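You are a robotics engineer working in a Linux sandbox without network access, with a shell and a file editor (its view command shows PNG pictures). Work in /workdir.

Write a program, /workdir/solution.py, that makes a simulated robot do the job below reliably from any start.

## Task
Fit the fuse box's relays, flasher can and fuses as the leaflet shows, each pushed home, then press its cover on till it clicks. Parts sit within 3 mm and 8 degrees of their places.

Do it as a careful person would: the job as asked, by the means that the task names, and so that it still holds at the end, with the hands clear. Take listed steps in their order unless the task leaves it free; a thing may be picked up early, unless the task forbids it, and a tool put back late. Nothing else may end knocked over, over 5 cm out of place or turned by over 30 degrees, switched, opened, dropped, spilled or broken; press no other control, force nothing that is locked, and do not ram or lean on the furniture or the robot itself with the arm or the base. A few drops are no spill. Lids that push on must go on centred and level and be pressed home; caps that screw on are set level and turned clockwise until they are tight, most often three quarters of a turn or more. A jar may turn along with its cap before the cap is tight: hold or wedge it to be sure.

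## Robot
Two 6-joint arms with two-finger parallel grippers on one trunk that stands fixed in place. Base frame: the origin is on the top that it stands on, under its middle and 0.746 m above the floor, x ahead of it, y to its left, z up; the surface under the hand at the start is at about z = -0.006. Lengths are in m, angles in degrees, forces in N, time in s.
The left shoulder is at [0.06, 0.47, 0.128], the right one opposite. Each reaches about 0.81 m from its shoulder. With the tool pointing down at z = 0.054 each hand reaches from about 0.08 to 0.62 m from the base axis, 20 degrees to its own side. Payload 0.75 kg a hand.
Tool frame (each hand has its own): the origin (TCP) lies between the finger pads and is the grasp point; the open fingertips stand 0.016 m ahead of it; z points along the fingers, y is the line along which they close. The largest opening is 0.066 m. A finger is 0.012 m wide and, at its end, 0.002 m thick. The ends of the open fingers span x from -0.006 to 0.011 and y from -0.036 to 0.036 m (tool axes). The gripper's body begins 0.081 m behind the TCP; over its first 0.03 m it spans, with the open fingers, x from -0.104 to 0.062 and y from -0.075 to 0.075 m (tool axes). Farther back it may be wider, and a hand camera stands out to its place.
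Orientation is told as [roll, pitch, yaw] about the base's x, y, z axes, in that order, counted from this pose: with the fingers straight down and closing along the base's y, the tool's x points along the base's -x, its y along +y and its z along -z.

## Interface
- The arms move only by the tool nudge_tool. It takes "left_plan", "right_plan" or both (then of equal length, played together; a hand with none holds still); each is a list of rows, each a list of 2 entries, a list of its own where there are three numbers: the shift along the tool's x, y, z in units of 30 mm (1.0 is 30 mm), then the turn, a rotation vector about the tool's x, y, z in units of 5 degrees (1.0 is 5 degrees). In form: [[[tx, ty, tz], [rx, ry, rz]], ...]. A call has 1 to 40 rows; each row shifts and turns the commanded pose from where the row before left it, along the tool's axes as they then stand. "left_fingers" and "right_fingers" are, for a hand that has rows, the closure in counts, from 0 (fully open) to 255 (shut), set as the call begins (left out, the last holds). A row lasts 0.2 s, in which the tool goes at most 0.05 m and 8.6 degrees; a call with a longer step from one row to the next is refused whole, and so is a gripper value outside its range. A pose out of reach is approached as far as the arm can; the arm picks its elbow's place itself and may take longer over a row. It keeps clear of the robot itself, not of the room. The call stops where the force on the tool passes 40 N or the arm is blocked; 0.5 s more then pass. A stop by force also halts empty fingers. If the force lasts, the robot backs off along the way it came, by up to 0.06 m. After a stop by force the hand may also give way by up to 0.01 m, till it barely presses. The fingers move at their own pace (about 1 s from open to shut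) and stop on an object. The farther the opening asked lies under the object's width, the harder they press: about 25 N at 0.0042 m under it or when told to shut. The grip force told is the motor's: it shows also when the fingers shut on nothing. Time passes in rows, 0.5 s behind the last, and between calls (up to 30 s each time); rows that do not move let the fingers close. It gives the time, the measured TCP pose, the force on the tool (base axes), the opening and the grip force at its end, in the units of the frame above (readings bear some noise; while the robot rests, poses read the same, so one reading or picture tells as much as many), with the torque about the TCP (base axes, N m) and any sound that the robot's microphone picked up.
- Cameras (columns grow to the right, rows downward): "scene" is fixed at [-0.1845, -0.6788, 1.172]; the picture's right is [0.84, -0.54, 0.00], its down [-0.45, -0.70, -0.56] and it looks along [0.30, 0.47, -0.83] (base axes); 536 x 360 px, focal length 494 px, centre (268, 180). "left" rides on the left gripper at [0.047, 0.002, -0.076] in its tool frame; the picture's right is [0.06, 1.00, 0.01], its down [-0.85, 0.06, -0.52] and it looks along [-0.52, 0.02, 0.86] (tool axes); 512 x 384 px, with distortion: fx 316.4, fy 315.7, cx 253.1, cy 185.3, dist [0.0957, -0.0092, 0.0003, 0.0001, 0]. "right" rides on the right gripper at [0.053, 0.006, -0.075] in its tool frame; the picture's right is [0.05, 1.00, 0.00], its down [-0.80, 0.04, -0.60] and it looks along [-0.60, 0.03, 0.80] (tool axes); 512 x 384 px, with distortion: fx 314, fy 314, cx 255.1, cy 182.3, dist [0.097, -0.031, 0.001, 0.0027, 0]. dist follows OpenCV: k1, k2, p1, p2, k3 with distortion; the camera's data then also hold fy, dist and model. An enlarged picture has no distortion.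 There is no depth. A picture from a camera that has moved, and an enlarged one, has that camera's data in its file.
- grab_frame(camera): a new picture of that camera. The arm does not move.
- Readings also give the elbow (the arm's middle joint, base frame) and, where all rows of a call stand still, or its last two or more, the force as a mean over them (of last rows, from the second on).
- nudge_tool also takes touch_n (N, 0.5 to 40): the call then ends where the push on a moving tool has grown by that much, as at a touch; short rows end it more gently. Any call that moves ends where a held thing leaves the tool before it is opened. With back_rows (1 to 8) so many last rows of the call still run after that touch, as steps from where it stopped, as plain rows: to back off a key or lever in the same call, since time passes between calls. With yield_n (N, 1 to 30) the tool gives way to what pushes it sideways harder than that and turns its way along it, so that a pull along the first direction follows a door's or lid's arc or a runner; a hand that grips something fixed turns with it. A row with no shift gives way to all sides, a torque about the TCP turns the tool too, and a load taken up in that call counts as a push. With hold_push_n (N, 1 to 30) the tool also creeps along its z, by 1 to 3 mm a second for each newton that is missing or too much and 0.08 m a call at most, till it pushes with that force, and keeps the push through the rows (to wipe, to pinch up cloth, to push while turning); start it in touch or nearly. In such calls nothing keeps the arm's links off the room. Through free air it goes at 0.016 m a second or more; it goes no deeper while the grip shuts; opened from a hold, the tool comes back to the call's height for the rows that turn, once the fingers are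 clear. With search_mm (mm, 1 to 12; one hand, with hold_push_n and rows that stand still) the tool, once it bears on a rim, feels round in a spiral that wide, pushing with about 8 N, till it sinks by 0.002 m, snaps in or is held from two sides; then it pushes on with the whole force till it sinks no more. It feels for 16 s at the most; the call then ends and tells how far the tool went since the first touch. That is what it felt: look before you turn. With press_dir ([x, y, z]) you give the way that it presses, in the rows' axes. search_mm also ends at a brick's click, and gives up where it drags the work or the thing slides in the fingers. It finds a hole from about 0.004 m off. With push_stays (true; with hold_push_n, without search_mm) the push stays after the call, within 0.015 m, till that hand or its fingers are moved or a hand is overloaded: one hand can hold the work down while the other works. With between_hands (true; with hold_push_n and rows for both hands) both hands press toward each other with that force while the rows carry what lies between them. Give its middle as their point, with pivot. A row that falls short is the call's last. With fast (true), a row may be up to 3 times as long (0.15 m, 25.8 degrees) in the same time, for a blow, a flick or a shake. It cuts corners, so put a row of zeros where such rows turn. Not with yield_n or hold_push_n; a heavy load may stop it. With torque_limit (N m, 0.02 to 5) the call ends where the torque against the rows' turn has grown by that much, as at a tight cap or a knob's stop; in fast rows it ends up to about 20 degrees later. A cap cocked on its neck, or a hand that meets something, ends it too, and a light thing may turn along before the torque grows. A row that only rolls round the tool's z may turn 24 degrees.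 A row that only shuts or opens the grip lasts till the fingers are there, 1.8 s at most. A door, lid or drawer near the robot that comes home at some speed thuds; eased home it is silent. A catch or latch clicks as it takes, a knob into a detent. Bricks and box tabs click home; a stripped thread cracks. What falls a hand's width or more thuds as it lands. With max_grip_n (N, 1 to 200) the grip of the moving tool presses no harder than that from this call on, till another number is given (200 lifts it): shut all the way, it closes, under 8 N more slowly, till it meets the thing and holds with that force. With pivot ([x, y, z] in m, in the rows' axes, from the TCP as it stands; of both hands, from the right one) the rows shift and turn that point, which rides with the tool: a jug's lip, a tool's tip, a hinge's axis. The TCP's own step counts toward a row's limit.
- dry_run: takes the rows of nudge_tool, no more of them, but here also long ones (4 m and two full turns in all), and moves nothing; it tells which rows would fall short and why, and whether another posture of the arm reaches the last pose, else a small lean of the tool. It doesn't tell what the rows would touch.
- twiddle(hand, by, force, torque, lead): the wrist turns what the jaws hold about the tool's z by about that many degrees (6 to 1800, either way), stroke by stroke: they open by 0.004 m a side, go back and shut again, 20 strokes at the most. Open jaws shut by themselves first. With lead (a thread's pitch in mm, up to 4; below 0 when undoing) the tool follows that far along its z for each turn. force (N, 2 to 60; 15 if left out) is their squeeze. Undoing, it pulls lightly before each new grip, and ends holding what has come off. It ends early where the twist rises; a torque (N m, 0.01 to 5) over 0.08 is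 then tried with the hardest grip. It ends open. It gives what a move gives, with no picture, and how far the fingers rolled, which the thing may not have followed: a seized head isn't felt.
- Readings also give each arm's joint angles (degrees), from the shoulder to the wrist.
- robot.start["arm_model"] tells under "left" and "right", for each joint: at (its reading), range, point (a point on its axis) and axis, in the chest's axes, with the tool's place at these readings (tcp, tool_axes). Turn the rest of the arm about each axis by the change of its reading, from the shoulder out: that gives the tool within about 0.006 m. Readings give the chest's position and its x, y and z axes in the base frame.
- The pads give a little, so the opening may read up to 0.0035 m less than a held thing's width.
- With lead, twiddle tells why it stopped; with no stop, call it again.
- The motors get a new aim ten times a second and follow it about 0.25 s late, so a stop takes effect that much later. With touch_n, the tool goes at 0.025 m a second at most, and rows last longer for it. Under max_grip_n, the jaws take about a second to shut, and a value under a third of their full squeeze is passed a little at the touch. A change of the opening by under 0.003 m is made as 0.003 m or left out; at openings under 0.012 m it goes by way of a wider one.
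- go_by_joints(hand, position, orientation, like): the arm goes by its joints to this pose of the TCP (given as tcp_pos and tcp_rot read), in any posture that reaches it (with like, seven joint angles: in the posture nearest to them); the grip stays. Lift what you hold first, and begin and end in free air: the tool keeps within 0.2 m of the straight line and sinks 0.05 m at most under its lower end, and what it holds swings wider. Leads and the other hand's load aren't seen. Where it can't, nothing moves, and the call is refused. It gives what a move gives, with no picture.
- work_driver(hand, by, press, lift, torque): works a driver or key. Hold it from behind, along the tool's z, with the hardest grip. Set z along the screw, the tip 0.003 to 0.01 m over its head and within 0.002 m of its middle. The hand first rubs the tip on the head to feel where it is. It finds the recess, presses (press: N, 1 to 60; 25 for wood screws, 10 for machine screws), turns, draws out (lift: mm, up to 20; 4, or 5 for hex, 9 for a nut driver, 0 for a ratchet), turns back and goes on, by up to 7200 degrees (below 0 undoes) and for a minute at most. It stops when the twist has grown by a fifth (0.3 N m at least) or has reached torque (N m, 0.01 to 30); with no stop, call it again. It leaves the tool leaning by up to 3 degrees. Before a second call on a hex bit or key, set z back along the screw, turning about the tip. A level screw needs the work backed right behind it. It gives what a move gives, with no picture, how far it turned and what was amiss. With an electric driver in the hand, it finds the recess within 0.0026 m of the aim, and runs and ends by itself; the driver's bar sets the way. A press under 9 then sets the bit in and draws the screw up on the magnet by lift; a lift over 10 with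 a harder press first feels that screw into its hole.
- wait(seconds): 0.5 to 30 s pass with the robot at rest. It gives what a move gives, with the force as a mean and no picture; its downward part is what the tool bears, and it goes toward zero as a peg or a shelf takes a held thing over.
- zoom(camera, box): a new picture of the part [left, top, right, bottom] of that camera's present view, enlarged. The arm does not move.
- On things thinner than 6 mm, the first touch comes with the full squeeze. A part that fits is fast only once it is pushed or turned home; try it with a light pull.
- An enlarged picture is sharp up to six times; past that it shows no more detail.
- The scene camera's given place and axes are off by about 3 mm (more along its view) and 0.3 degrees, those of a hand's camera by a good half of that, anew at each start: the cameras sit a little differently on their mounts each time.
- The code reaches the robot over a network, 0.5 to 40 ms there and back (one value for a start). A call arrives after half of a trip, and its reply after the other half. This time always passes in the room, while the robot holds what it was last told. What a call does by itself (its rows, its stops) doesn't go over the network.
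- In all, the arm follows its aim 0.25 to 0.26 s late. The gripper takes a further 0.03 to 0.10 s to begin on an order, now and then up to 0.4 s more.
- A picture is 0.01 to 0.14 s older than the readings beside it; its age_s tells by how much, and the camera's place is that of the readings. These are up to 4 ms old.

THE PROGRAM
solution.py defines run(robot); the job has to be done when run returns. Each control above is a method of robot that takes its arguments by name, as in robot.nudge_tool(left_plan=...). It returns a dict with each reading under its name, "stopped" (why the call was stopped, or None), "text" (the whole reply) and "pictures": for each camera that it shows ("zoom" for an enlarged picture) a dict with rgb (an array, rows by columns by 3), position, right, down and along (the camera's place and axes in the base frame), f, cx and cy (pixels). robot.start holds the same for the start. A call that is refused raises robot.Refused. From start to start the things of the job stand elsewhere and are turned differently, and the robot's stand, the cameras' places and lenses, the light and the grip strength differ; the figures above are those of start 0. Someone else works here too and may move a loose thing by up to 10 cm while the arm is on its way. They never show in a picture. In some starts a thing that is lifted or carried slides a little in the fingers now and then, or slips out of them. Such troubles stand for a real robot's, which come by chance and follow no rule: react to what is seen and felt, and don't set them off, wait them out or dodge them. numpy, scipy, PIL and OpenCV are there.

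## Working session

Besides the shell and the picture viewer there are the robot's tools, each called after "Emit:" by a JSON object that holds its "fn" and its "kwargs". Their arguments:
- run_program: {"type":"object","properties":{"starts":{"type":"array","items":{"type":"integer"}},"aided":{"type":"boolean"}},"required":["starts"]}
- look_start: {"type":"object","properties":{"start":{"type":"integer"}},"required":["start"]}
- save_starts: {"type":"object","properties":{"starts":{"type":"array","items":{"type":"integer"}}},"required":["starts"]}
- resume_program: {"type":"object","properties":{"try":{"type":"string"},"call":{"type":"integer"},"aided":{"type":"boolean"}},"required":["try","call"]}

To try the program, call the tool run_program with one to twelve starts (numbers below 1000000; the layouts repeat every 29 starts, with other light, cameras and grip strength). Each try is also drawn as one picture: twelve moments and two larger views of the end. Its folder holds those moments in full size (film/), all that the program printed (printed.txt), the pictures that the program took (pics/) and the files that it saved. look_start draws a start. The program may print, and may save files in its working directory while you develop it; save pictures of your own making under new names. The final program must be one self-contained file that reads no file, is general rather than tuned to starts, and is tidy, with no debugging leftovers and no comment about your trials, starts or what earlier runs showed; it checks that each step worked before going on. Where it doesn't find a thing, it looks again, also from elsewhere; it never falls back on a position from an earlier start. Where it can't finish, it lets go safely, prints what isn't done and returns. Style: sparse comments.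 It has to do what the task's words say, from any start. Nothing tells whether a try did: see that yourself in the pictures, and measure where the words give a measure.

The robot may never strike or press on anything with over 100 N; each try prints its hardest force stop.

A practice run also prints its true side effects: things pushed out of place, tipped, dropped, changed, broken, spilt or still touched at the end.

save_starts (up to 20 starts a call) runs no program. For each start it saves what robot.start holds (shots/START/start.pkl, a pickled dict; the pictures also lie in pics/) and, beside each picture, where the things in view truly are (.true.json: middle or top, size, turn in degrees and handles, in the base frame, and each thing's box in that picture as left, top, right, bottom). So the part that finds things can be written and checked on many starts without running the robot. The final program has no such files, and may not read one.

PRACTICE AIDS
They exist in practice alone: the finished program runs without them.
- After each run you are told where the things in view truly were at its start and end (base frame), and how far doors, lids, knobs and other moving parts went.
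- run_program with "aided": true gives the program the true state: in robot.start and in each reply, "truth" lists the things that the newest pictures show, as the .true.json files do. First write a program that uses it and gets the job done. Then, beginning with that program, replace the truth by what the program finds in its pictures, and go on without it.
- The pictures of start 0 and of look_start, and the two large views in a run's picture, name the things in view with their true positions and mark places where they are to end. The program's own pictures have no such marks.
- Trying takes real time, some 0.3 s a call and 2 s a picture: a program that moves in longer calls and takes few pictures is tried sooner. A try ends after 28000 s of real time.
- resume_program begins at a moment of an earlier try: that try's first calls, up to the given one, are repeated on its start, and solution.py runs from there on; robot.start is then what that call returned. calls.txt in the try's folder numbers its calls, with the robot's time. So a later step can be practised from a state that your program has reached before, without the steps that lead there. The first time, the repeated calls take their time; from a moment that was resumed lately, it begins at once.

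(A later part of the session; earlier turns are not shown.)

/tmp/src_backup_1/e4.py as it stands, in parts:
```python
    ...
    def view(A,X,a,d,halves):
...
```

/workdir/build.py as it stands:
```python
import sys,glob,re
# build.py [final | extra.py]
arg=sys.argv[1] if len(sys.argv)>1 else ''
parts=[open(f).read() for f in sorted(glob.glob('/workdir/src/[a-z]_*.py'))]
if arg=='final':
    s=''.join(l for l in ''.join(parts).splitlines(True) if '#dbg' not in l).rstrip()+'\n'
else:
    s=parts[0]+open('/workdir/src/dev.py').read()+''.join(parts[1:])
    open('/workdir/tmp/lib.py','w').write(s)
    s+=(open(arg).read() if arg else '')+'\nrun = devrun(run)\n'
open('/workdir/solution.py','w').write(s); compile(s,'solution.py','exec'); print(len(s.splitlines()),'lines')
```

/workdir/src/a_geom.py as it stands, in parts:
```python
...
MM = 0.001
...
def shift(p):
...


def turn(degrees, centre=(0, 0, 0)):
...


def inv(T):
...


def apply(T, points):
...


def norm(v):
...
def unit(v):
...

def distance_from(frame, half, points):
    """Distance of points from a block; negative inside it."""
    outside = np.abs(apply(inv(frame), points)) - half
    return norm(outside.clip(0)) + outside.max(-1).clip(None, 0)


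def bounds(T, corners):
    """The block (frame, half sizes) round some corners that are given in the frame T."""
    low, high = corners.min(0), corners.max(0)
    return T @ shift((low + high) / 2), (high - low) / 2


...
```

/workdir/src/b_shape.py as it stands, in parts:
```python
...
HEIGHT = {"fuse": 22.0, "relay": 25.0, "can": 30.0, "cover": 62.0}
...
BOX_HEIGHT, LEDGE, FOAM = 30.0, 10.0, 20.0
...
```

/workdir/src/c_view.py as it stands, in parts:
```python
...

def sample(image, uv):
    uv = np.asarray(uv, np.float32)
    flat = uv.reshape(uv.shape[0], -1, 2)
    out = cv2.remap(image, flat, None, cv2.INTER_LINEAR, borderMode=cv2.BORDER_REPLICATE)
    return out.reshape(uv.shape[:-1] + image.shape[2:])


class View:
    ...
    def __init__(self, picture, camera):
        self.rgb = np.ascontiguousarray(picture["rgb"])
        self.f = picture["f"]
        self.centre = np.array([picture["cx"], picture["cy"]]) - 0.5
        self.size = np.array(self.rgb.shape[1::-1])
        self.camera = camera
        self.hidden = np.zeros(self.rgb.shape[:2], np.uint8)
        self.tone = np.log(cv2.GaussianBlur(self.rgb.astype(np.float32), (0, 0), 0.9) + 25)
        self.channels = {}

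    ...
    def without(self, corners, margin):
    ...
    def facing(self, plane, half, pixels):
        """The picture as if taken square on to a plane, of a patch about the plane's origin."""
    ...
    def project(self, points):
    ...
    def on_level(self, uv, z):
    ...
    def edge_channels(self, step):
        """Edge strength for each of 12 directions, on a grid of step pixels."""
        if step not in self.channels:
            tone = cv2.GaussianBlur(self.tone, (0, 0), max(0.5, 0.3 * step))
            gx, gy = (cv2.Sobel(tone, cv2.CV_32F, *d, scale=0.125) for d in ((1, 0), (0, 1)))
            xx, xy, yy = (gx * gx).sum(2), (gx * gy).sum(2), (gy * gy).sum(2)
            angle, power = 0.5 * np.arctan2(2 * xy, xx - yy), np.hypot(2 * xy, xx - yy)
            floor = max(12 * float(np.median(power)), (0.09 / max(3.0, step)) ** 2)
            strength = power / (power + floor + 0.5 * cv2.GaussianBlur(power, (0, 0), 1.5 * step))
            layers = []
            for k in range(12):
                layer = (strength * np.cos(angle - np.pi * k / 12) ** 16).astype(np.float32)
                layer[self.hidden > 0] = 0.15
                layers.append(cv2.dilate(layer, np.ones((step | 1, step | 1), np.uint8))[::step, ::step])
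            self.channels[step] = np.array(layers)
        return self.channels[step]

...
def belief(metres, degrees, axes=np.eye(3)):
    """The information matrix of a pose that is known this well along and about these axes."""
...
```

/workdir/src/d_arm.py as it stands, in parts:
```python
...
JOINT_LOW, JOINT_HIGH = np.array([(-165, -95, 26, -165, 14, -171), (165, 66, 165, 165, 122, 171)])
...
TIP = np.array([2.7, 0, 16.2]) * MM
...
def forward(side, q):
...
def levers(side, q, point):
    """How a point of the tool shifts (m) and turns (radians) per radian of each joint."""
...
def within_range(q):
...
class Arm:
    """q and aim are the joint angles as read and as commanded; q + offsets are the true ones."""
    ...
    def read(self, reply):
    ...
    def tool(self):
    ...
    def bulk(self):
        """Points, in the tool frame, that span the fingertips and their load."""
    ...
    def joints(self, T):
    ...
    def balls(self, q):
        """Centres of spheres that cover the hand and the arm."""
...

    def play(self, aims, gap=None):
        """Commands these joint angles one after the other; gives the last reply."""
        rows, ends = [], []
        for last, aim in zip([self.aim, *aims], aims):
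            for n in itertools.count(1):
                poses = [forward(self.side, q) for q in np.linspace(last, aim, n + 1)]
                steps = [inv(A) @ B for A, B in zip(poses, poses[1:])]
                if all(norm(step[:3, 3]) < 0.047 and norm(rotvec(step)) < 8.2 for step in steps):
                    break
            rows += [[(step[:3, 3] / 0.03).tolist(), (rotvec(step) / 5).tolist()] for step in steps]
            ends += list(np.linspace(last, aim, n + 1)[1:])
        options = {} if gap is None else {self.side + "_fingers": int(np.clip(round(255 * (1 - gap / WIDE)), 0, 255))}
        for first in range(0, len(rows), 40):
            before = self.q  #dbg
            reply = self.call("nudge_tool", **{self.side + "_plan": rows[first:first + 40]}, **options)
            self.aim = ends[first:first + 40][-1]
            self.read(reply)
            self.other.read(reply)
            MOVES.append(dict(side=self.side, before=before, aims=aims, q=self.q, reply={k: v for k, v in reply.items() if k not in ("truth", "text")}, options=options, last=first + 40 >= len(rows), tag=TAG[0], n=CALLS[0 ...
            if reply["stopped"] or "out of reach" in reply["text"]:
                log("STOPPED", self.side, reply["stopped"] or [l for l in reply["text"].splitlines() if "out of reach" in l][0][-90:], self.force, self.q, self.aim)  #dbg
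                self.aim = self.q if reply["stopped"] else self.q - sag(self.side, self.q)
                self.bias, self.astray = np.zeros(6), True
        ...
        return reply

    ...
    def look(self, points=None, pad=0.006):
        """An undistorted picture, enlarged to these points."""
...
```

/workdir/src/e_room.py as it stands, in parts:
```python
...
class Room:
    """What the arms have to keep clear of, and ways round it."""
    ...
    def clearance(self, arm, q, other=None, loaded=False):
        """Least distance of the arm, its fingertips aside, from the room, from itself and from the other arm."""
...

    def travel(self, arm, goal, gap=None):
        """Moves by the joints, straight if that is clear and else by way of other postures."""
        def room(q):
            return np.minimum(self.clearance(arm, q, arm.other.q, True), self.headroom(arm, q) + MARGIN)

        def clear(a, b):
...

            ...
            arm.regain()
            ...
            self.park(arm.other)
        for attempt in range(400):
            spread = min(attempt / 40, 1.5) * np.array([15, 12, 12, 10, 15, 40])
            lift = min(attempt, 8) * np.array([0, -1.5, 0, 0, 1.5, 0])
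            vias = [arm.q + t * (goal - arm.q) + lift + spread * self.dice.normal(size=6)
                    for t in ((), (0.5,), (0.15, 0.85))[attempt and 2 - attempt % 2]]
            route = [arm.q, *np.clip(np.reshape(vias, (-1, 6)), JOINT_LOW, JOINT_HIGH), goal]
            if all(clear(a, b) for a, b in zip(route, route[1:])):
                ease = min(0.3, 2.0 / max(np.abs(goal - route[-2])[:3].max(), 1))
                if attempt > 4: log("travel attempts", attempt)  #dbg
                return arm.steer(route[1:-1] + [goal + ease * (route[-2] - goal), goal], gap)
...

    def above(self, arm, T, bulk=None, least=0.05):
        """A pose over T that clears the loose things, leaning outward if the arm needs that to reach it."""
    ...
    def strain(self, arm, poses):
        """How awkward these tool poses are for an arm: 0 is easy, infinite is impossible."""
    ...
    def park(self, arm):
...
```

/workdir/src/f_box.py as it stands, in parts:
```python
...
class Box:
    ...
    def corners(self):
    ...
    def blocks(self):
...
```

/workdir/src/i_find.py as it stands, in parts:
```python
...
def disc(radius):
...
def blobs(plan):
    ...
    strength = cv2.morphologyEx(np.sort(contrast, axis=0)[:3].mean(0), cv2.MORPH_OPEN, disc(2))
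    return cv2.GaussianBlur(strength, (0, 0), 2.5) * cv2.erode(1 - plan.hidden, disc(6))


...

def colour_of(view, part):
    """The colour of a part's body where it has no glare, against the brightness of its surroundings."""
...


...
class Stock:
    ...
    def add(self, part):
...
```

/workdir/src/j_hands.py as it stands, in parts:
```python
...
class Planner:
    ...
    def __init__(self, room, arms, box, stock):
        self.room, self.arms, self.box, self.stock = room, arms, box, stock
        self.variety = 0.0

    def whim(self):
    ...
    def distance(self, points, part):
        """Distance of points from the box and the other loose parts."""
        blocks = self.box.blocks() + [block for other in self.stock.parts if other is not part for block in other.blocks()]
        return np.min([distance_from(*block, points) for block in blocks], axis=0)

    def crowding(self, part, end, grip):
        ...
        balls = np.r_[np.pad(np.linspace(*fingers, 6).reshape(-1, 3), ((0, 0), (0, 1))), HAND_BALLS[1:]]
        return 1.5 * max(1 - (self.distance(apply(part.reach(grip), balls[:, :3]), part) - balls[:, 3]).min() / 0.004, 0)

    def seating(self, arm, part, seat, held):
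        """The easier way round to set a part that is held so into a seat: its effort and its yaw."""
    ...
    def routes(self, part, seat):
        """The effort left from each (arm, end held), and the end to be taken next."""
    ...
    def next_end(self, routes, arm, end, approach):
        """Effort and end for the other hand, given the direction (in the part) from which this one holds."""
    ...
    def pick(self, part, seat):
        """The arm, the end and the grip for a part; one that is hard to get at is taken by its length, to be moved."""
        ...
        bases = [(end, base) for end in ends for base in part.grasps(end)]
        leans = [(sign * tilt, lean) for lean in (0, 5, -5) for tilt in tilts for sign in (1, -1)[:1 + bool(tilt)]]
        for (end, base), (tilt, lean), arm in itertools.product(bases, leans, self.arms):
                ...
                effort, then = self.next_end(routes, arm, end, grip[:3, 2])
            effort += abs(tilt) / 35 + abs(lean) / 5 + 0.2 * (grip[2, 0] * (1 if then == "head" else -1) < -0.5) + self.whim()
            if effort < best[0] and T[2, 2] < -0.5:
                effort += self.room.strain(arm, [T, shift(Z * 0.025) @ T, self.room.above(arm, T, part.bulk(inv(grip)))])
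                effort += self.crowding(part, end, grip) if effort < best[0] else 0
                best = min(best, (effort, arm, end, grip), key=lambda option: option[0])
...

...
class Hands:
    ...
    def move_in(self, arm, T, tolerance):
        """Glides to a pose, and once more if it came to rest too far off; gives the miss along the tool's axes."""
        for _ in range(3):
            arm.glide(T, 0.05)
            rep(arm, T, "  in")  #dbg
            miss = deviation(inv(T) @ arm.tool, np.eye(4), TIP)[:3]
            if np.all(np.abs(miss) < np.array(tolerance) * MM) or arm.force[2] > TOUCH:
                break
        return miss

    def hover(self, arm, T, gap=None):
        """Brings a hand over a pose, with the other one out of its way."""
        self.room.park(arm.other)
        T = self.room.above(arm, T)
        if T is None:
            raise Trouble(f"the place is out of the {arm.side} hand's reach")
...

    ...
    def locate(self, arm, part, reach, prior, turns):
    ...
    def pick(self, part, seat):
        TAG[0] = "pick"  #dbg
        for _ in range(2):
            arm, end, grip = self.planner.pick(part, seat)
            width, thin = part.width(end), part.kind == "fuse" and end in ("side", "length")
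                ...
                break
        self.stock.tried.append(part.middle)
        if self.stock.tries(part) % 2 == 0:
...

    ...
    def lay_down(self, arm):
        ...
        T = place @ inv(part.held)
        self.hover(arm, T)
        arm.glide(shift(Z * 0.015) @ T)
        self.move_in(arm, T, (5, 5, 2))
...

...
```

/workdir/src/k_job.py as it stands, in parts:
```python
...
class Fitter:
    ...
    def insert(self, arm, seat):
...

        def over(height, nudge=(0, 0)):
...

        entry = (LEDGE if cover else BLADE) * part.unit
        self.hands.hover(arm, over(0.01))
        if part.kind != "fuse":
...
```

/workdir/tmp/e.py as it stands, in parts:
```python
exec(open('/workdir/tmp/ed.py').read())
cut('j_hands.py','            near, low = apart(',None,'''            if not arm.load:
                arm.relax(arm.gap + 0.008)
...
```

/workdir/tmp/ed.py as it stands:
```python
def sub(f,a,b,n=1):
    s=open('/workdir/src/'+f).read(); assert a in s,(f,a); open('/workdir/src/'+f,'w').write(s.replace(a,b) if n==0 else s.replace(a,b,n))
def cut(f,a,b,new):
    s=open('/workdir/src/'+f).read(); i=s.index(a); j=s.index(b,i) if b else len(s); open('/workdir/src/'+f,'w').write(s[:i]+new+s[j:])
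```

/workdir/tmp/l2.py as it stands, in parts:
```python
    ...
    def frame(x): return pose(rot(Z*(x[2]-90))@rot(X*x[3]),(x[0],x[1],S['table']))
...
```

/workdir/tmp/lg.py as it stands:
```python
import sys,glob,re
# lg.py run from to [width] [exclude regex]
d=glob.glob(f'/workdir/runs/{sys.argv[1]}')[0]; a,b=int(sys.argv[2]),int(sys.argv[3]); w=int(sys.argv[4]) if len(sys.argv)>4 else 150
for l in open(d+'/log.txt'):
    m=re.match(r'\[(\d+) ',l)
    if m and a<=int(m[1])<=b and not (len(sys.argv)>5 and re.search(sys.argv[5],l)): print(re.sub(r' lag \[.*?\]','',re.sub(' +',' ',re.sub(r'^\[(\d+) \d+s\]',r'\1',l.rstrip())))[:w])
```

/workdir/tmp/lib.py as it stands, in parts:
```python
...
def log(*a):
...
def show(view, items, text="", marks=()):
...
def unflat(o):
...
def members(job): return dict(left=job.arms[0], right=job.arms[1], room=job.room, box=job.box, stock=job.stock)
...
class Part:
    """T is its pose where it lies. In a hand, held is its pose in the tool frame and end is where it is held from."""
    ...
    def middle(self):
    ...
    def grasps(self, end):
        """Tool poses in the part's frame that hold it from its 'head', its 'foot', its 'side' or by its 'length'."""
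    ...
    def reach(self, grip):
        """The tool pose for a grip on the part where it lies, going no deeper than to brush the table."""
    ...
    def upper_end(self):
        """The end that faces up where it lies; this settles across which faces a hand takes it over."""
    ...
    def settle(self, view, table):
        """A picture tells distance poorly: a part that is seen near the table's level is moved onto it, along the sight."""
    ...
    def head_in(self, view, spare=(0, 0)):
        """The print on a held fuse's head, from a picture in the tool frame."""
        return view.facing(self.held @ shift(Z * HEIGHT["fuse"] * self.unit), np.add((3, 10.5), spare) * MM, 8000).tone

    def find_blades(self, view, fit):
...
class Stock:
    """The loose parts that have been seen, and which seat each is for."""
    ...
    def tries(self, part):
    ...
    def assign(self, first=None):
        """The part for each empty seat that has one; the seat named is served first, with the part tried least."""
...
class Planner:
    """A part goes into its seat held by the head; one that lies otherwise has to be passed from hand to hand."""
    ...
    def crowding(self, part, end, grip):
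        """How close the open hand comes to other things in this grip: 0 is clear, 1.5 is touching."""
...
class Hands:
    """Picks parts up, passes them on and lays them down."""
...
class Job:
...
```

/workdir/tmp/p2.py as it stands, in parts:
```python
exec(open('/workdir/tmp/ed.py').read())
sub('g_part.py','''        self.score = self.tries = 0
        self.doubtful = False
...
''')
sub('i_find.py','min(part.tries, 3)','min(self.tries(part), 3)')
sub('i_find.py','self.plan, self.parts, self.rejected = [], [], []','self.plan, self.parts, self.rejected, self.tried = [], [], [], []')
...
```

```bash
cd /workdir && cp -r src tmp/src_021 && cat > tmp/p1.py <<'E'
exec(open('/workdir/tmp/ed.py').read())
# 1 imprint
sub('g_part.py','''        """The print on a held fuse's head, from a picture in the tool frame."""
        return view.facing(self.held @ shift(Z * HEIGHT["fuse"] * self.unit), np.add((3, 10.5), spare) * MM, 8000).tone
''','''        """The print on a held fuse's head, without the glare, from a picture in the tool frame."""
        head = view.facing(self.held @ shift(Z * HEIGHT["fuse"] * self.unit), np.add((3, 10.5), spare) * MM, 8000)
        tone = blur(head.tone.mean(2), 1.5)
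        tone -= blur(tone, 5)
        return tone / np.sqrt(blur(tone * tone, 10) + 1e-4)
''')
sub('c_view.py','''def sample(image, uv):''','''def blur(image, sigma):
    return cv2.GaussianBlur(image, (0, 0), sigma)


def sample(image, uv):''')
sub('c_view.py','cv2.GaussianBlur(self.rgb.astype(np.float32), (0, 0), 0.9)','blur(self.rgb.astype(np.float32), 0.9)')
sub('c_view.py','cv2.GaussianBlur(self.tone, (0, 0), max(0.5, 0.3 * step))','blur(self.tone, max(0.5, 0.3 * step))')
sub('c_view.py','cv2.GaussianBlur(power, (0, 0), 1.5 * step)','blur(power, 1.5 * step)')
sub('i_find.py','cv2.GaussianBlur(strength, (0, 0), 2.5)','blur(strength, 2.5)')
# 2 loaded travel
sub('d_arm.py','''        rows, ends = [], []
''','''        rows, ends, stride = [], [], 0.03 if self.load else 0.047
''')
sub('d_arm.py','norm(step[:3, 3]) < 0.047','norm(step[:3, 3]) < stride')
sub('d_arm.py','''    def play(self, aims, gap=None):''','''    def beeline(self, goal, arch):
        """Postures on the way to a goal that keep the tool over the straight line to it."""
        start, end = self.tool[:3, 3], forward(self.side, goal + self.offsets)[:3, 3]
        for t in np.linspace(0, 1, 3 + int(np.abs(goal - self.q).max() / 25))[1:-1]:
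            q, place = self.q + t * (goal - self.q), start + t * (end - start) + Z * arch * np.sin(np.pi * t) ** 0.5
            for _ in range(5):
                miss = place - forward(self.side, q + self.offsets)[:3, 3]
                change = np.linalg.pinv(levers(self.side, q + self.offsets, (0, 0, 0))[:3]) @ miss
                q = np.clip(q + np.degrees(change), JOINT_LOW, JOINT_HIGH)
            yield q

    def play(self, aims, gap=None):''')
cut('e_room.py','''    def travel(self''','''        def room(q)''','''    def detours(self, arm, goal):
        """Lists of postures to pass on the way to a goal, the plainest first; a load isn't swung wide."""
        for arch in (0, 0.02, 0.04, 0.07) if arm.load else ():
            yield list(arm.beeline(goal, arch))
        for attempt in range(400):
            spread = min(attempt / 40, 1.5) * np.array([15, 12, 12, 10, 15, 40])
            lift = min(attempt, 8) * np.array([0, -1.5, 0, 0, 1.5, 0])
            yield [arm.q + t * (goal - arm.q) + lift + spread * self.dice.normal(size=6)
                   for t in ((), (0.5,), (0.15, 0.85))[attempt and 2 - attempt % 2]]

    def travel(self, arm, goal, gap=None):
        """Moves by the joints, straight if that is clear and else by way of other postures."""
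''')
cut('e_room.py','''        for attempt in range(400):
            spread = min(attempt / 40, 1.5) * np.array([15, 12, 12, 10, 15, 40])
            lift = min(attempt, 8) * np.array([0, -1.5, 0, 0, 1.5, 0])
            vias''','''            route = [arm.q''','''        for attempt, vias in enumerate(self.detours(arm, goal)):
''')
sub('e_room.py','if attempt > 4: log(','if attempt > 3: log(')
E
python tmp/p1.py && python build.py && sed -n 32,75p src/e_room.py; ls runs | tail -14; ls runs/021_start43 | grep cp
```

```text
2098 lines
        return np.min([gaps.min(-1), low.min(-1), own.min((-1, -2))], axis=0)

    def headroom(self, arm, q):
        """Height of the fingertips and their load over the loose things."""
        return arm.carried(q)[..., 2].min(-1) - self.table - CLUTTER

    def detours(self, arm, goal):
        """Lists of postures to pass on the way to a goal, the plainest first; a load isn't swung wide."""
        for arch in (0, 0.02, 0.04, 0.07) if arm.load else ():
            yield list(arm.beeline(goal, arch))
        for attempt in range(400):
            spread = min(attempt / 40, 1.5) * np.array([15, 12, 12, 10, 15, 40])
            lift = min(attempt, 8) * np.array([0, -1.5, 0, 0, 1.5, 0])
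            yield [arm.q + t * (goal - arm.q) + lift + spread * self.dice.normal(size=6)
                   for t in ((), (0.5,), (0.15, 0.85))[attempt and 2 - attempt % 2]]

    def travel(self, arm, goal, gap=None):
        """Moves by the joints, straight if that is clear and else by way of other postures."""
        def room(q):
            return np.minimum(self.clearance(arm, q, arm.other.q, True), self.headroom(arm, q) + MARGIN)

        def clear(a, b):
            path = np.linspace(a, b, 3 + int(np.abs(a - b).max() / 2.5))
            allowed = [room(end) - 0.003 + 0.0005 * np.abs(path - end).max(1) for end in (arm.q, goal)]
            return np.all(room(path) >= np.minimum(np.min(allowed, axis=0), MARGIN))

        if self.headroom(arm, arm.q) > -0.01:
            arm.regain()
        if self.clearance(arm, goal, arm.other.q) < min(self.clearance(arm, goal), MARGIN) - 1e-6 and not arm.other.load:
            self.park(arm.other)
        for attempt, vias in enumerate(self.detours(arm, goal)):
            route = [arm.q, *np.clip(np.reshape(vias, (-1, 6)), JOINT_LOW, JOINT_HIGH), goal]
            if all(clear(a, b) for a, b in zip(route, route[1:])):
                ease = min(0.3, 2.0 / max(np.abs(goal - route[-2])[:3].max(), 1))
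                if attempt > 3: log("travel attempts", attempt)  #dbg
                return arm.steer(route[1:-1] + [goal + ease * (route[-2] - goal), goal], gap)
            if attempt == 12 and not arm.other.load and not self.parked(arm.other):
                self.park(arm.other)
        raise Trouble(f"no clear way for the {arm.side} arm")

    def above(self, arm, T, bulk=None, least=0.05):
        """A pose over T that clears the loose things, leaning outward if the arm needs that to reach it."""
        tip, bulk = apply(T, TIP), arm.bulk if bulk is None else bulk
        outward = unit(np.cross(tip - SHOULDER[arm.side], Z))
020_start7
020_start8
021_start29
021_start30
021_start31
021_start32
021_start34
021_start35
021_start39
021_start43
021_start46
021_start48
021_start55
021_start96
cp133.pkl
cp174.pkl
cp211.pkl
cp247.pkl
cp295.pkl
cp347.pkl
cp353.pkl
cp388.pkl
cp406.pkl
cp419.pkl
cp454.pkl
cp490.pkl
cp544.pkl
cp580.pkl
cp618.pkl
cp625.pkl
cp664.pkl
cp684.pkl
cp722.pkl
cp92.pkl
```

```bash
cd /workdir && cat > tmp/fake.py <<'E'
exec(open('/workdir/tmp/off.py').read())
def cps(run): return sorted(glob.glob(f'/workdir/runs/{run}/cp*.pkl'),key=lambda p:int(p.split('cp')[-1][:-4]))
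def load(path):
    S=pickle.load(open(path,'rb')); job=Job.__new__(Job)
    job.arms=[Arm.__new__(Arm),Arm.__new__(Arm)]; job.arms[0].other,job.arms[1].other=job.arms[::-1]
    job.room,job.box=Room(),Box(); job.stock=Stock(job.room,job.arms,job.box); job.planner=Planner(job.room,job.arms,job.box,job.stock)
    job.hands=Hands(job.room,job.arms,job.stock,job.planner)
    for n,o in members(job).items(): o.__dict__.update({k:unflat(v) for k,v in S[n].items()})
    for a,l in zip(job.arms,S['lens']): a.lens=dict(l,rgb=np.zeros((384,512,3),np.uint8))
    return job
E
cat > tmp/d1.py <<'E'
exec(open('/workdir/tmp/fake.py').read())
L=[]
def log(*a): L.append(a)
R=[]
for run in sorted(glob.glob('runs/021*'))[::2]:
    run=run[5:]; job=load(cps(run)[0]); M=pickle.load(open(f'runs/{run}/data.pkl','rb'))['moves']
    qs={}
    for m in M:
        qs[m['side']]=m['q']
        if m['tag'] in('insert','hand') and m['last'] and np.abs(m['q']-m['before']).max()>25 and m['reply'][m['side']+'_gripper_force']>5:
            arm=job.arms[m['side']=='right']; arm.q=m['before']; arm.other.q=qs[arm.other.side]; p=Part('relay',0.96); p.held=inv(p.grasps('head')[0]); arm.load=p; arm.other.load=None; arm.astray=arm.other.astray=False
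            out={}
            def steer(path,gap=None,a=arm): out['p']=[a.q]+path
            def osteer(path,gap=None,a=arm.other): a.q=path[-1]
            arm.steer=steer; arm.other.steer=osteer; L.clear(); t=time.time()
            try: job.room.travel(arm,m['q'])
            except Trouble as e: print(e); continue
            P=np.vstack([np.linspace(a,b,20) for a,b in zip(out['p'],out['p'][1:])]); T=np.array([forward(arm.side,q+arm.offsets)[:3,3] for q in P])
            d=unit(T[-1]-T[0]); dev=T-T[0]-np.outer(np.clip((T-T[0])@d,0,norm(T[-1]-T[0])),d)
            R.append((L[-1][1] if L else 0,norm(dev[:,:2]).max(),T[:,2].max(),np.abs(np.diff(out['p'],axis=0)).sum(0).max()/np.abs(m['q']-m['before']).max(),time.time()-t))
            if L: print(run,m['n'],L,R[-1][1:3],T[0],T[-1],m['before'].round(),m['q'].round())
R=np.array(R); print(len(R),(R[:,0]>0).sum()); print(np.percentile(R,[50,90,100],axis=0))
E
python tmp/d1.py | cut -c1-260 | tail -25
```

```text
213 0
[[0.   0.   0.13 1.   0.09]
 [0.   0.   0.15 1.   0.22]
 [0.   0.01 0.19 1.   0.43]]
```

```bash
cd /workdir && cat > tmp/p2.py <<'E'
exec(open('/workdir/tmp/ed.py').read())
sub('i_find.py','''def colour_of(view, part):''','''class Foam:
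    """The pale blocks that some of the parts came in, as far as one picture shows them."""

    def __init__(self, view, top, parts):
        for part in parts:
            view = view.without(part.corners(part.T), 0.001)
        self.top, self.plan = top, view.facing(shift(np.r_[view.camera[:2, 3], top]), (0.25, 0.25), 1000)
        seen, red = self.plan.hidden == 0, self.plan.tone[..., 0]
        warmth, area = red - self.plan.tone[..., 2], np.zeros_like(self.plan.hidden)
        if seen.any():
            wood = seen & (warmth >= np.percentile(warmth[seen], 60))
            pale = seen & (warmth < 0.55 * np.median(warmth[wood])) & (red > np.median(red[wood]) - 0.15)
            pale = cv2.morphologyEx(cv2.medianBlur(pale.astype(np.uint8), 3), cv2.MORPH_CLOSE, disc(4))
            wide = cv2.dilate(cv2.erode(pale, disc(12)), disc(35)) & cv2.morphologyEx(pale, cv2.MORPH_OPEN, disc(4))
            for outline in cv2.findContours(wide, cv2.RETR_EXTERNAL, cv2.CHAIN_APPROX_SIMPLE)[0]:
                cv2.fillConvexPoly(area, cv2.convexHull(outline), 1)
        self.outside = MM * (cv2.distanceTransform(1 - area, cv2.DIST_L2, 3) - cv2.distanceTransform(area, cv2.DIST_L2, 3))
        v = copy.copy(view); v.rgb = v.rgb.copy(); v.rgb[v.hidden > 0] //= 2; [cv2.polylines(v.rgb, [v.project(self.plan.on_level(c[:, 0], top)).astype(np.int32)], True, (255, 0, 0), 1) for c in cv2.findContours(area, cv2.RETR_EXTERNAL, cv2.CHAIN_APPROX_SIMPLE)[0]]; show(v, [], f"foam {area.sum()}")  #dbg

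    def distance(self, points):
        beside = sample(self.outside, self.plan.project(points * [1, 1, 0] + Z * self.top))
        return outside_by(np.c_[beside, points[:, 2] - self.top])


def colour_of(view, part):''')
cut('a_geom.py','def distance_from','def bounds','''def outside_by(excess):
    """Distance from a solid, given the distances beyond its faces that are square to each other; negative inside."""
    return norm(excess.clip(0)) + excess.max(-1).clip(None, 0)


def distance_from(frame, half, points):
    return outside_by(np.abs(apply(inv(frame), points)) - half)


''')
sub('j_hands.py','''        self.variety = 0.0
''','''        self.variety, self.foam = 0.0, []
''')
sub('j_hands.py','''        """Distance of points from the box and the other loose parts."""''','''        """Distance of points from the box, the other loose parts and the foam that was seen last."""''')
sub('j_hands.py','''        return np.min([distance_from(*block, points) for block in blocks], axis=0)''','''        return np.min([distance_from(*block, points) for block in blocks] + [foam.distance(points) for foam in self.foam], axis=0)''')
E
python tmp/p2.py && python build.py && grep -h "plan \(left\|right\)" runs/021*/log.txt | awk '{print $5, int($6*2)/2, int($7*2)/2}' | sort | uniq -c | sort -k2,2 -k3,3n | awk '{printf "%s; ",$0}' | tr -s ' '; echo; python tmp/lg.py 021_start43 388 455 200 'v0|v1|v2|push|trim|low' | head -50
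```

```text
2125 lines
 11 head 0 0; 4 head 0.5 0; 2 length 0 0; 1 length 0.5 0; 1 length 7.5 0; 106 side 1 0; 19 side 1.5 0; 12 side 2 0; 1 side 2.5 1; 24 side 2.5 0; 8 side 3 0; 1 side 3.5 0; 1 side 3.5 1.5; 3 side 4 0; 1 side 4.5 0; 1 side 4.5 1; 1 side 5.5 0; 2 side 7.5 4; 1 side 8 4.5; 1 side 9 4.5; 1 side 9 5; 
388 === SEAT 6 fuse checkpoint 388
388 meet side 1.6072 [0.2 0. 0.11] [ 66.01 3.44 116.92 43.34 26.92 -151.52] [ -66.21 6.2 113.91 -48.96 23.53 -119.06] 0.0132
402 SOUND snap
406 === SEAT 7 fuse checkpoint 406
406 plan left side 7.8266 4.2082 [ 0.9 -0.09 0.42] [ 0.42 -0. -0.91] [530.68 9.67 1.8 ] {('l', 'head'): (0.0, None), ('r', 'head'): (0.0, None)}
413 in left err [ 7.28 -0.36 15.94 -1.64 -1.31 1.17] F [ 1.9 1.3 11.2] gap 0.0346
415 in left err [ 5.22 -0.98 13.71 -1.07 -0.72 0.89] F [-0.9 3. 13.1] gap 0.0295
415 SETBACK the fingers don't get round the fuse
419 === SEAT 7 fuse checkpoint 419
419 plan right side 1.4885 0.0 [ 1. -0. 0.] [0. 0. 1.] [136.93 -31.27 2.13] {('l', 'head'): (0.0, None), ('r', 'head'): (0.0, None)}
426 in right err [ 0.03 -0.54 1. 0.24 -0.04 -0.1 ] F [0.4 0.8 7.4] gap 0.0351
427 grip side 0.0248 0.0263
429 meet head 1.6029 [0.2 0. 0.11] [ 66.8 6.22 113.9 41.41 26.47 124.36] [-65.03 3.51 116.06 -48.33 24.49 -28.15] 0.0127
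435 in left err [-0.06 -0.21 -0.75 0.04 0.06 0.35] F [-3.4 4.6 0.2] gap 0.0246
436 grip head 0.0074 0.0064
450 SOUND snap
454 === SEAT 8 fuse checkpoint 454
454 plan left side 1.4 0.0 [1. 0. 0.] [ 0. 0. -1.] [131.56 42.2 2.01] {('l', 'head'): (0.0, None), ('r', 'head'): (0.0, None)}
```

```bash
cd /workdir && ls shots | tr '\n' ' '; python tmp/lg.py 021_start43 618 700 180 'v0|v1|v2|push|trim|low' | head -40; python - <<'E'
import cv2,glob
f=glob.glob('/workdir/shots/14/pics/*scene.png')+glob.glob('/workdir/shots/14/*scene.png')
im=cv2.imread(f[0]); cv2.imwrite('/workdir/tmp/m.png',cv2.resize(im[40:300,60:460],None,fx=2.2,fy=2.2,interpolation=cv2.INTER_CUBIC))
E
```

```text
0 1 10 11 12 13 14 15 16 17 18 19 2 20 21 22 23 24 25 26 27 28 29 3 30 4 5 58 6 7 8 9 618 === SEAT 12 fuse checkpoint 618
618 plan left side 9.424 5.2856 [ 0.9 -0.09 0.42] [ 0.42 0. -0.91] [528.96 11.74 0.49] {('l', 'head'): (4.0, 'foot'), ('r', 'head'): (0.0, None)}
621 SETBACK the fuse isn't where it lay
625 === SEAT 12 fuse checkpoint 625
625 search [0.53 0.01] 0.15 1 {'fuse'}
629 plan left side 8.0266 4.9113 [ 0.91 -0. 0.42] [ 0.42 -0. -0.91] [531.28 9.45 1.79] {('l', 'head'): (4.0, 'foot'), ('r', 'head'): (0.0, None)}
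632 plan left side 9.1876 4.9085 [ 0.9 -0.09 0.42] [ 0.42 -0. -0.91] [528.96 11.44 1.89] {('l', 'head'): (4.0, 'foot'), ('r', 'head'): (0.0, None)}
638 in left err [ 4.53 -0.69 7.84 -1.05 -0.39 1.07] F [ 2.5 -1.5 6.1] gap 0.0348
639 in left err [ 4.02 0.24 7.52 -0.81 -0.09 1.3 ] F [0. 1. 8.] gap 0.0348
641 in left err [ 0.99 0.96 4.97 -0.52 0. 0.57] F [ 5.2 -2.6 5.9] gap 0.0287
642 in left err [ 1.43 0.7 4.59 -0.38 -0.1 0.47] F [-3.6 6.6 5.8] gap 0.0286
643 in left err [ 3.33 -0.44 2.36 -0.3 -0.15 0.33] F [-2.4 4.8 5.8] gap 0.0286
644 grip side 0.0248 0.0263
646 meet head 2.1351 [0.2 0. 0.11] [-64.62 5.36 121.56 -99.94 20.97 112.78] [ 63.06 3.54 125.53 96.71 25.65 -22.61] 0.0245
652 in right err [ 0.02 -0.01 0.27 0.03 -0.02 -0.01] F [-0.4 -4.3 1.4] gap 0.0246
653 grip head 0.0074 0.0064
660 SETBACK the fuse slid in the fingers
664 === SEAT 12 fuse checkpoint 664
664 meet side 1.7772 [0.2 0. 0.11] [ 65.9 3.55 116.81 44. 26.86 -148.61] [ -66.16 6.16 114.11 -49.84 23.32 -118.28] 0.0126
680 SOUND snap
684 === SEAT 13 fuse checkpoint 684
684 plan left side 1.2 0.0 [1. 0. 0.] [0. 0. 1.] [180.46 272.09 1.59] {('l', 'head'): (4.0, 'foot'), ('r', 'head'): (0.0, None)}
691 in left err [ 0.24 0.46 0.44 0.06 -0.03 -0.2 ] F [-0.5 2.2 16.9] gap 0.0342
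692 grip side 0.0249 0.0263
694 meet head 1.6893 [0.2 0. 0.11] [ -66.05 6.13 113.71 -48.77 24.12 -118.96] [ 65.9 3.54 116.56 43.12 27.48 -147.26] 0.0129
700 in right err [0.62 0.28 0.93 0.04 0.04 0.13] F [-1.9 -4.3 -0.3] gap 0.0246
```

View /workdir/tmp/m.png

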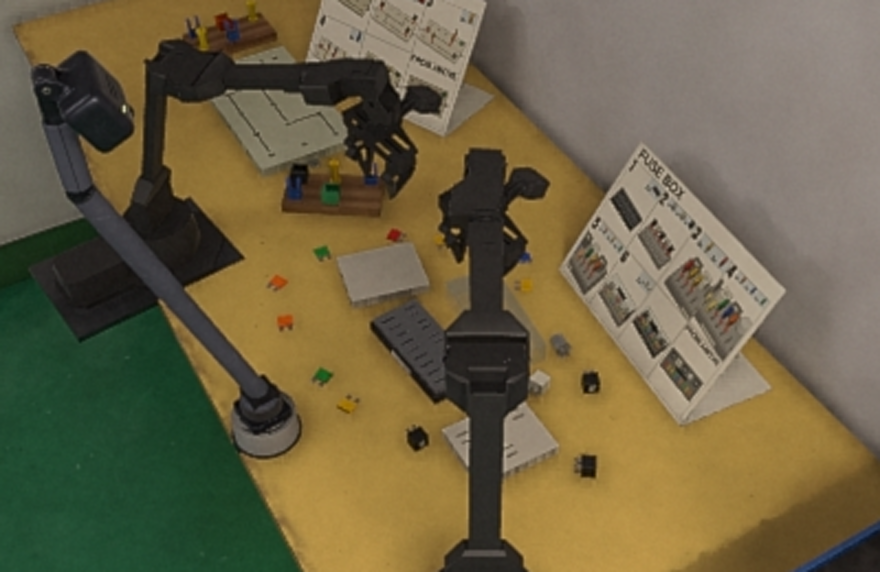

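```bash
cd /workdir && cat > tmp/d2.py <<'E'
exec(open('/workdir/tmp/fake.py').read())
job=load('runs/021_start43/cp406.pkl'); P=job.planner; room=job.room
part=min(job.stock.parts,key=lambda p:norm(p.middle-[.53,.01,0])); part.upper_end()
cover=[p for p in job.stock.parts if p.kind=='cover'][0]
print(part.T.round(2), cover.T.round(3), room.leaflet, [distance_from(*b,part.middle[None]) for b in cover.blocks()], distance_from(*room.leaflet,part.middle[None]))
R=[]
for end in ('side','length'):
  for k,base in enumerate(part.grasps(end)):
    for tilt,lean,yaw,arm in itertools.product((0,12,-12,25,-25,38,-38),(0,5,-5,10,-10,15,-15),(0,15,-15),job.arms):
        grip=base@turn(Z*yaw,TIP)@turn(Y*tilt,TIP)@turn(X*lean,TIP); T=part.reach(grip)
        if T[2,2]>-.5: continue
        q=arm.joints(T)
        if not within_range(q): continue
        R.append((end,k,tilt,lean,yaw,arm.side,round(room.clearance(arm,q)*1000,1),round(P.crowding(part,end,grip),1),round(room.strain(arm,[T,shift(Z*.025)@T,room.above(arm,T,part.bulk(inv(grip)))]),1)))
R.sort(key=lambda r:r[-1]+r[-2]+abs(r[3])/5+abs(r[4])/15)
for r in R[:14]: print(*r)
print()
R.sort(key=lambda r:r[-2]-r[-3]/3+abs(r[3])/5+abs(r[4])/15)
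for r in R[:8]: print(*r)
E
python tmp/d2.py
```

```text
[[ 0.04  0.63  0.78  0.53]
 [-0.02  0.78 -0.63  0.01]
 [-1.    0.01  0.04  0.  ]
 [ 0.    0.    0.    1.  ]] [[ 0.23 -0.97  0.    0.44]
 [ 0.97  0.23  0.   -0.01]
 [-0.    0.    1.   -0.  ]
 [ 0.    0.    0.    1.  ]] (array([[-0.21,  0.48, -0.85,  0.69],
       [-0.98, -0.1 ,  0.19, -0.21],
       [ 0.01,  0.87,  0.49,  0.09],
       [ 0.  ,  0.  ,  0.  ,  1.  ]]), array([0.2 , 0.14, 0.06])) [array([0.08]), array([0.03])] [0.08]
side 1 -25 0 -15 left 18.6 2.6 0.8
side 1 -25 5 -15 left 19.5 2.7 0.5
side 1 -25 10 0 left 19.7 2.8 0.5
side 1 -25 0 0 left 18.6 5.1 0.6
side 1 -25 5 0 left 19.4 4.2 0.5
side 1 -25 15 0 left 19.2 2.4 0.5
side 1 -25 10 -15 left 19.6 2.6 0.4
side 1 -25 15 -15 left 19.1 1.7 0.5
side 1 -25 -5 -15 left 19.4 3.3 1.1
side 0 12 -15 -15 left 34.7 0.9 1.7
side 1 -25 -5 0 left 19.5 5.1 0.6
side 0 25 0 -15 left 13.7 5.0 1.1
side 1 -25 5 15 left 19.5 4.4 0.7
side 1 -25 0 15 left 19.0 5.7 0.6

side 0 12 -15 -15 left 34.7 0.9 1.7
side 1 -25 0 -15 left 18.6 2.6 0.8
side 1 -25 5 -15 left 19.5 2.7 0.5
side 1 -25 10 0 left 19.7 2.8 0.5
length 1 0 15 15 left 34.8 5.9 inf
length 0 -12 -15 0 left 34.1 6.9 0.9
length 1 12 15 0 left 33.0 6.6 0.9
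side 1 -25 5 0 left 19.4 4.2 0.5
```

```bash
cd /workdir && cat > tmp/p3.py <<'E'
exec(open('/workdir/tmp/ed.py').read())
sub('j_hands.py','''        return 1.5 * max(1 - (self.distance(apply(part.reach(grip), balls[:, :3]), part) - balls[:, 3]).min() / 0.004, 0)
''','''        gap = (self.distance(apply(part.reach(grip), balls[:, :3]), part) - balls[:, 3]).min()
        return np.interp(gap / MM, (-60, -3, 0, 4), (30, 5, 1.5, 0))

    def lookout(self, arm, T):
        """A pose behind T, above the loose things, from which the camera sees what the fingers are to take."""
        return self.room.above(arm, T @ shift(Z * 0.05 / T[2, 2]), TIP[None], 0)
''')
cut('j_hands.py','''        leans = [(sign * tilt''','''            effort += abs(tilt) / 35''','''        skews = [(0, 0), (5, 0), (-5, 0)] + [(lean, yaw) for lean in (0, 8, -8) for yaw in (15, -15) if upper == "side"]
        tilts = [sign * tilt for tilt in tilts for sign in (1, -1)][1:]
        for (lean, yaw), (end, base), tilt, arm in itertools.product(skews, bases, tilts, self.arms):
            grip = base @ turn(Z * yaw, TIP) @ turn(Y * tilt, TIP) @ turn(X * lean, TIP)
            T = part.reach(grip)
            if end == "length":
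                effort, then = 6 * (self.stock.tries(part) % 3 != 2), None
            elif end == "head" and routes[arm, end][1] is None or part.kind == "cover":
                effort, then = self.seating(arm, part, seat, inv(grip))[0], None
            else:
                effort, then = self.next_end(routes, arm, end, grip[:3, 2])
''')
cut('j_hands.py','''            effort += abs(tilt) / 35''','''                effort += self.crowding''','''            effort += abs(tilt) / 35 + abs(lean) / 5 + abs(yaw) / 12 + self.whim()
            effort += 0.2 * (grip[2, 0] * (1 if then == "head" else -1) < -0.5)
            if effort < best[0] and T[2, 2] < -0.5:
                lifted = self.room.above(arm, T, part.bulk(inv(grip)))
                effort += self.room.strain(arm, [self.lookout(arm, T), shift(Z * 0.025) @ T, T, lifted])
''')
sub('j_hands.py','''    def hover(self, arm, T, gap=None):
        """Brings a hand over a pose, with the other one out of its way."""
        self.room.park(arm.other)
        T = self.room.above(arm, T)
''','''    def hover(self, arm, T, gap=None):
        """Brings a hand to a pose above the table, with the other one out of its way."""
        self.room.park(arm.other)
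''')
sub('j_hands.py','''        self.hover(arm, T)
''','''        self.hover(arm, self.room.above(arm, T))
''')
sub('k_job.py','self.hands.hover(arm, over(0.01))','self.hands.hover(arm, self.room.above(arm, over(0.01)))')
cut('j_hands.py','''        for _ in range(2):
            arm, end, grip = self.planner.pick''','''        self.stock.tried.append''','''        for _ in range(3):
            arm, end, grip = self.planner.pick(part, seat)
            width, thin = part.width(end), part.kind == "fuse" and end in ("side", "length")
            expected = self.planner.crowding(part, end, grip)
            self.hover(arm, self.planner.lookout(arm, part.reach(grip)), width + 0.024)
            part.settle(self.locate(arm, part, 0.02, belief(0.008, [2, 2, 6]), range(-8, 9, 4)), self.room.table)
            if end in ("side", "length"):
                self.planner.foam = self.planner.foam[-1:] + [Foam(arm.look(), self.room.table + FOAM * part.unit, self.stock.parts)]
            log("  crowding", expected, self.planner.crowding(part, end, grip))  #dbg
            if self.planner.crowding(part, end, grip) < expected + 0.8:
                break
''')
E
python tmp/p3.py && python build.py && cat > tmp/d3.py <<'E'
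exec(open('/workdir/tmp/fake.py').read())
for run in ('021_start43','021_start46'):
    job=load(cps(run)[0]); P=job.planner
    for seat,part in job.stock.assign().items():
        t=time.time(); L=[]; log=lambda *a:L.append(a); arm,end,grip=P.pick(part,seat); print(seat,*L[0][1:3],'%.1f %.1f'%L[0][3:5],L[0][5],L[0][7].round(),'%.1fs'%(time.time()-t))
E
python tmp/d3.py
```

```text
2135 lines
0 right side 1.2 0.0 [1. 0. 0.] [ 357. -355.   11.] 0.1s
1 right side 1.2 0.0 [ 1. -0.  0.] [ 402. -187.   11.] 0.1s
2 right side 1.4 0.0 [1. 0. 0.] [ 474. -232.   11.] 0.1s
3 right side 3.3 0.0 [ 0.98 -0.    0.21] [ 485. -146.   12.] 0.2s
4 left side 1.9 0.0 [0.91 0.   0.42] [ 181. -156.   12.] 0.1s
5 left side 4.2 0.0 [ 0.98 -0.   -0.21] [422. 252.   2.] 0.3s
6 left side 9.4 5.0 [0.91 0.11 0.41] [530.  10.   2.] 1.0s
7 left side 3.7 0.0 [ 0.91 -0.    0.42] [480. 187.   2.] 0.3s
8 left side 1.4 0.0 [1. 0. 0.] [132.  42.   2.] 0.1s
9 left length 6.9 0.0 [0.91 0.42 0.  ] [575.  69.   2.] 0.7s
10 left side 1.2 0.0 [ 1. -0.  0.] [143. 182.   2.] 0.1s
11 left side 1.2 0.0 [ 1. -0.  0.] [286. 292.   3.] 0.1s
12 left side 1.2 0.0 [ 1. -0.  0.] [137. -31.   2.] 0.1s
13 left side 1.2 0.0 [1. 0. 0.] [180. 272.   2.] 0.1s
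14 right head 0.7 0.0 [ 0.42  0.   -0.91] [444. -15.  49.] 0.1s
0 right side 2.8 0.0 [1. 0. 0.] [ 368. -339.   14.] 0.2s
1 right side 2.9 0.0 [ 1. -0.  0.] [ 266. -544.   14.] 0.2s
2 right side 2.8 0.0 [ 1. -0.  0.] [ 511. -402.   14.] 0.2s
3 right side 2.8 0.0 [0.69 0.72 0.  ] [ 540. -467.   14.] 0.2s
4 right side 2.8 0.0 [1. 0. 0.] [ 279. -374.   14.] 0.2s
5 left side 1.2 0.0 [ 1. -0.  0.] [311.  64.   4.] 0.1s
6 right side 3.3 0.0 [ 0.98 -0.   -0.21] [ 216. -379.    3.] 0.2s
7 right side 3.1 0.0 [1. 0. 0.] [449. -55.   3.] 0.2s
8 right side 2.8 0.0 [ 1. -0.  0.] [386. -66.   4.] 0.1s
9 left side 2.0 0.0 [ 0.98 -0.    0.21] [  37. -136.    3.] 0.1s
10 left side 4.2 0.0 [ 0.98 -0.05 -0.2 ] [80. 27.  4.] 0.2s
11 right side 2.8 0.0 [ 1. -0.  0.] [ 118. -128.    3.] 0.1s
12 left side 1.2 0.0 [ 1. -0.  0.] [231.  12.   4.] 0.1s
13 left side 1.2 0.0 [ 1. -0.  0.] [383.  98.   3.] 0.1s
14 right head 0.0 0.0 [ 0.  0. -1.] [ 467. -245.   52.] 0.1s
```

```bash
cd /workdir && python - <<'E'
exec(open('/workdir/tmp/ed.py').read())
sub('j_hands.py','''effort, then = 6 * (self.stock.tries(part) % 3 != 2), None''','''effort, then = detour, None''')
sub('j_hands.py','''        tilts = [sign * tilt for''','''        detour = (5.5 + min(routes[arm, "side"][0] for arm in self.arms)) if self.stock.tries(part) % 3 != 2 else 0
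        tilts = [sign * tilt for''')
E
python build.py && python tmp/d3.py | sed -n 7,10p
```

```text
2136 lines
6 left side 9.4 5.0 [0.91 0.11 0.41] [530.  10.   2.] 0.9s
7 left side 3.7 0.0 [ 0.91 -0.    0.42] [480. 187.   2.] 0.3s
8 left side 1.4 0.0 [1. 0. 0.] [132.  42.   2.] 0.1s
9 left length 7.6 0.0 [0.91 0.42 0.  ] [575.  69.   2.] 0.7s
```

```bash
cd /workdir && python tmp/lg.py 021_start43 490 544 150 'v0|v1|v2|push|trim|low' | head -20
```

```text
490 === SEAT 9 fuse checkpoint 490
490 plan left length 7.875 0.0 [0.91 0.42 0. ] [ 0.42 -0.91 0. ] [575.06 69.46 1.93] {('l', 'head'): (0.0, None), ('r', 'head'): (0.0, None)}
491 travel attempts 6
497 in left err [ 0.29 -1.08 3.03 -0.38 -0.21 0.31] F [ 1.4 -0.4 3.6] gap 0.0398
498 in left err [ 0.13 -1.01 2.86 -0.26 -0.01 -0.06] F [-8.6 5.9 5.8] gap 0.0398
499 in left err [ 0.11 -1.07 2.75 -0.18 -0.41 -0.07] F [-4.9 4.1 8.2] gap 0.0397
500 grip length 0.0304 0.031
505 in left err [-1.07 1.29 -1.46 0.09 0.37 0.24] F [-1.6 1.7 7. ] gap 0.0304
508 plan left side 1.2 0.0 [1. 0. 0.] [0. 0. 1.] [230. 225. 2.23] {('l', 'head'): (0.0, None), ('r', 'head'): (0.0, None)}
514 in left err [ 0.75 -0.43 0.81 -0.03 0.05 -0.27] F [-0.7 1. 6.2] gap 0.0346
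515 grip side 0.0248 0.0263
517 meet head 1.5413 [0.2 0. 0.11] [ -65.99 6.02 113.92 -48.87 24.11 -118.8 ] [ 65.91 3.55 116.51 42.95 27.52 -147.09] 0.0139
523 in right err [ 2.4 -1.39 -1.87 -0.03 -0.02 -0.31] F [-0.9 -4.2 -0.2] gap 0.0243
524 in right err [ 1.47 -1.11 1.55 0.36 -0.12 0.06] F [-0.5 0. -1.7] gap 0.0243
525 in right err [-0.81 -0.19 -2.77 -0.28 0.12 -0.26] F [-1.2 -4.4 -0.8] gap 0.0243
526 grip head 0.0074 0.0064
533 print 0.0 0.8383 <blue fuse tilt 1>
536 print 0.0 0.8577 <blue fuse tilt 1>
540 SOUND snap
544 === SEAT 10 fuse checkpoint 544
```

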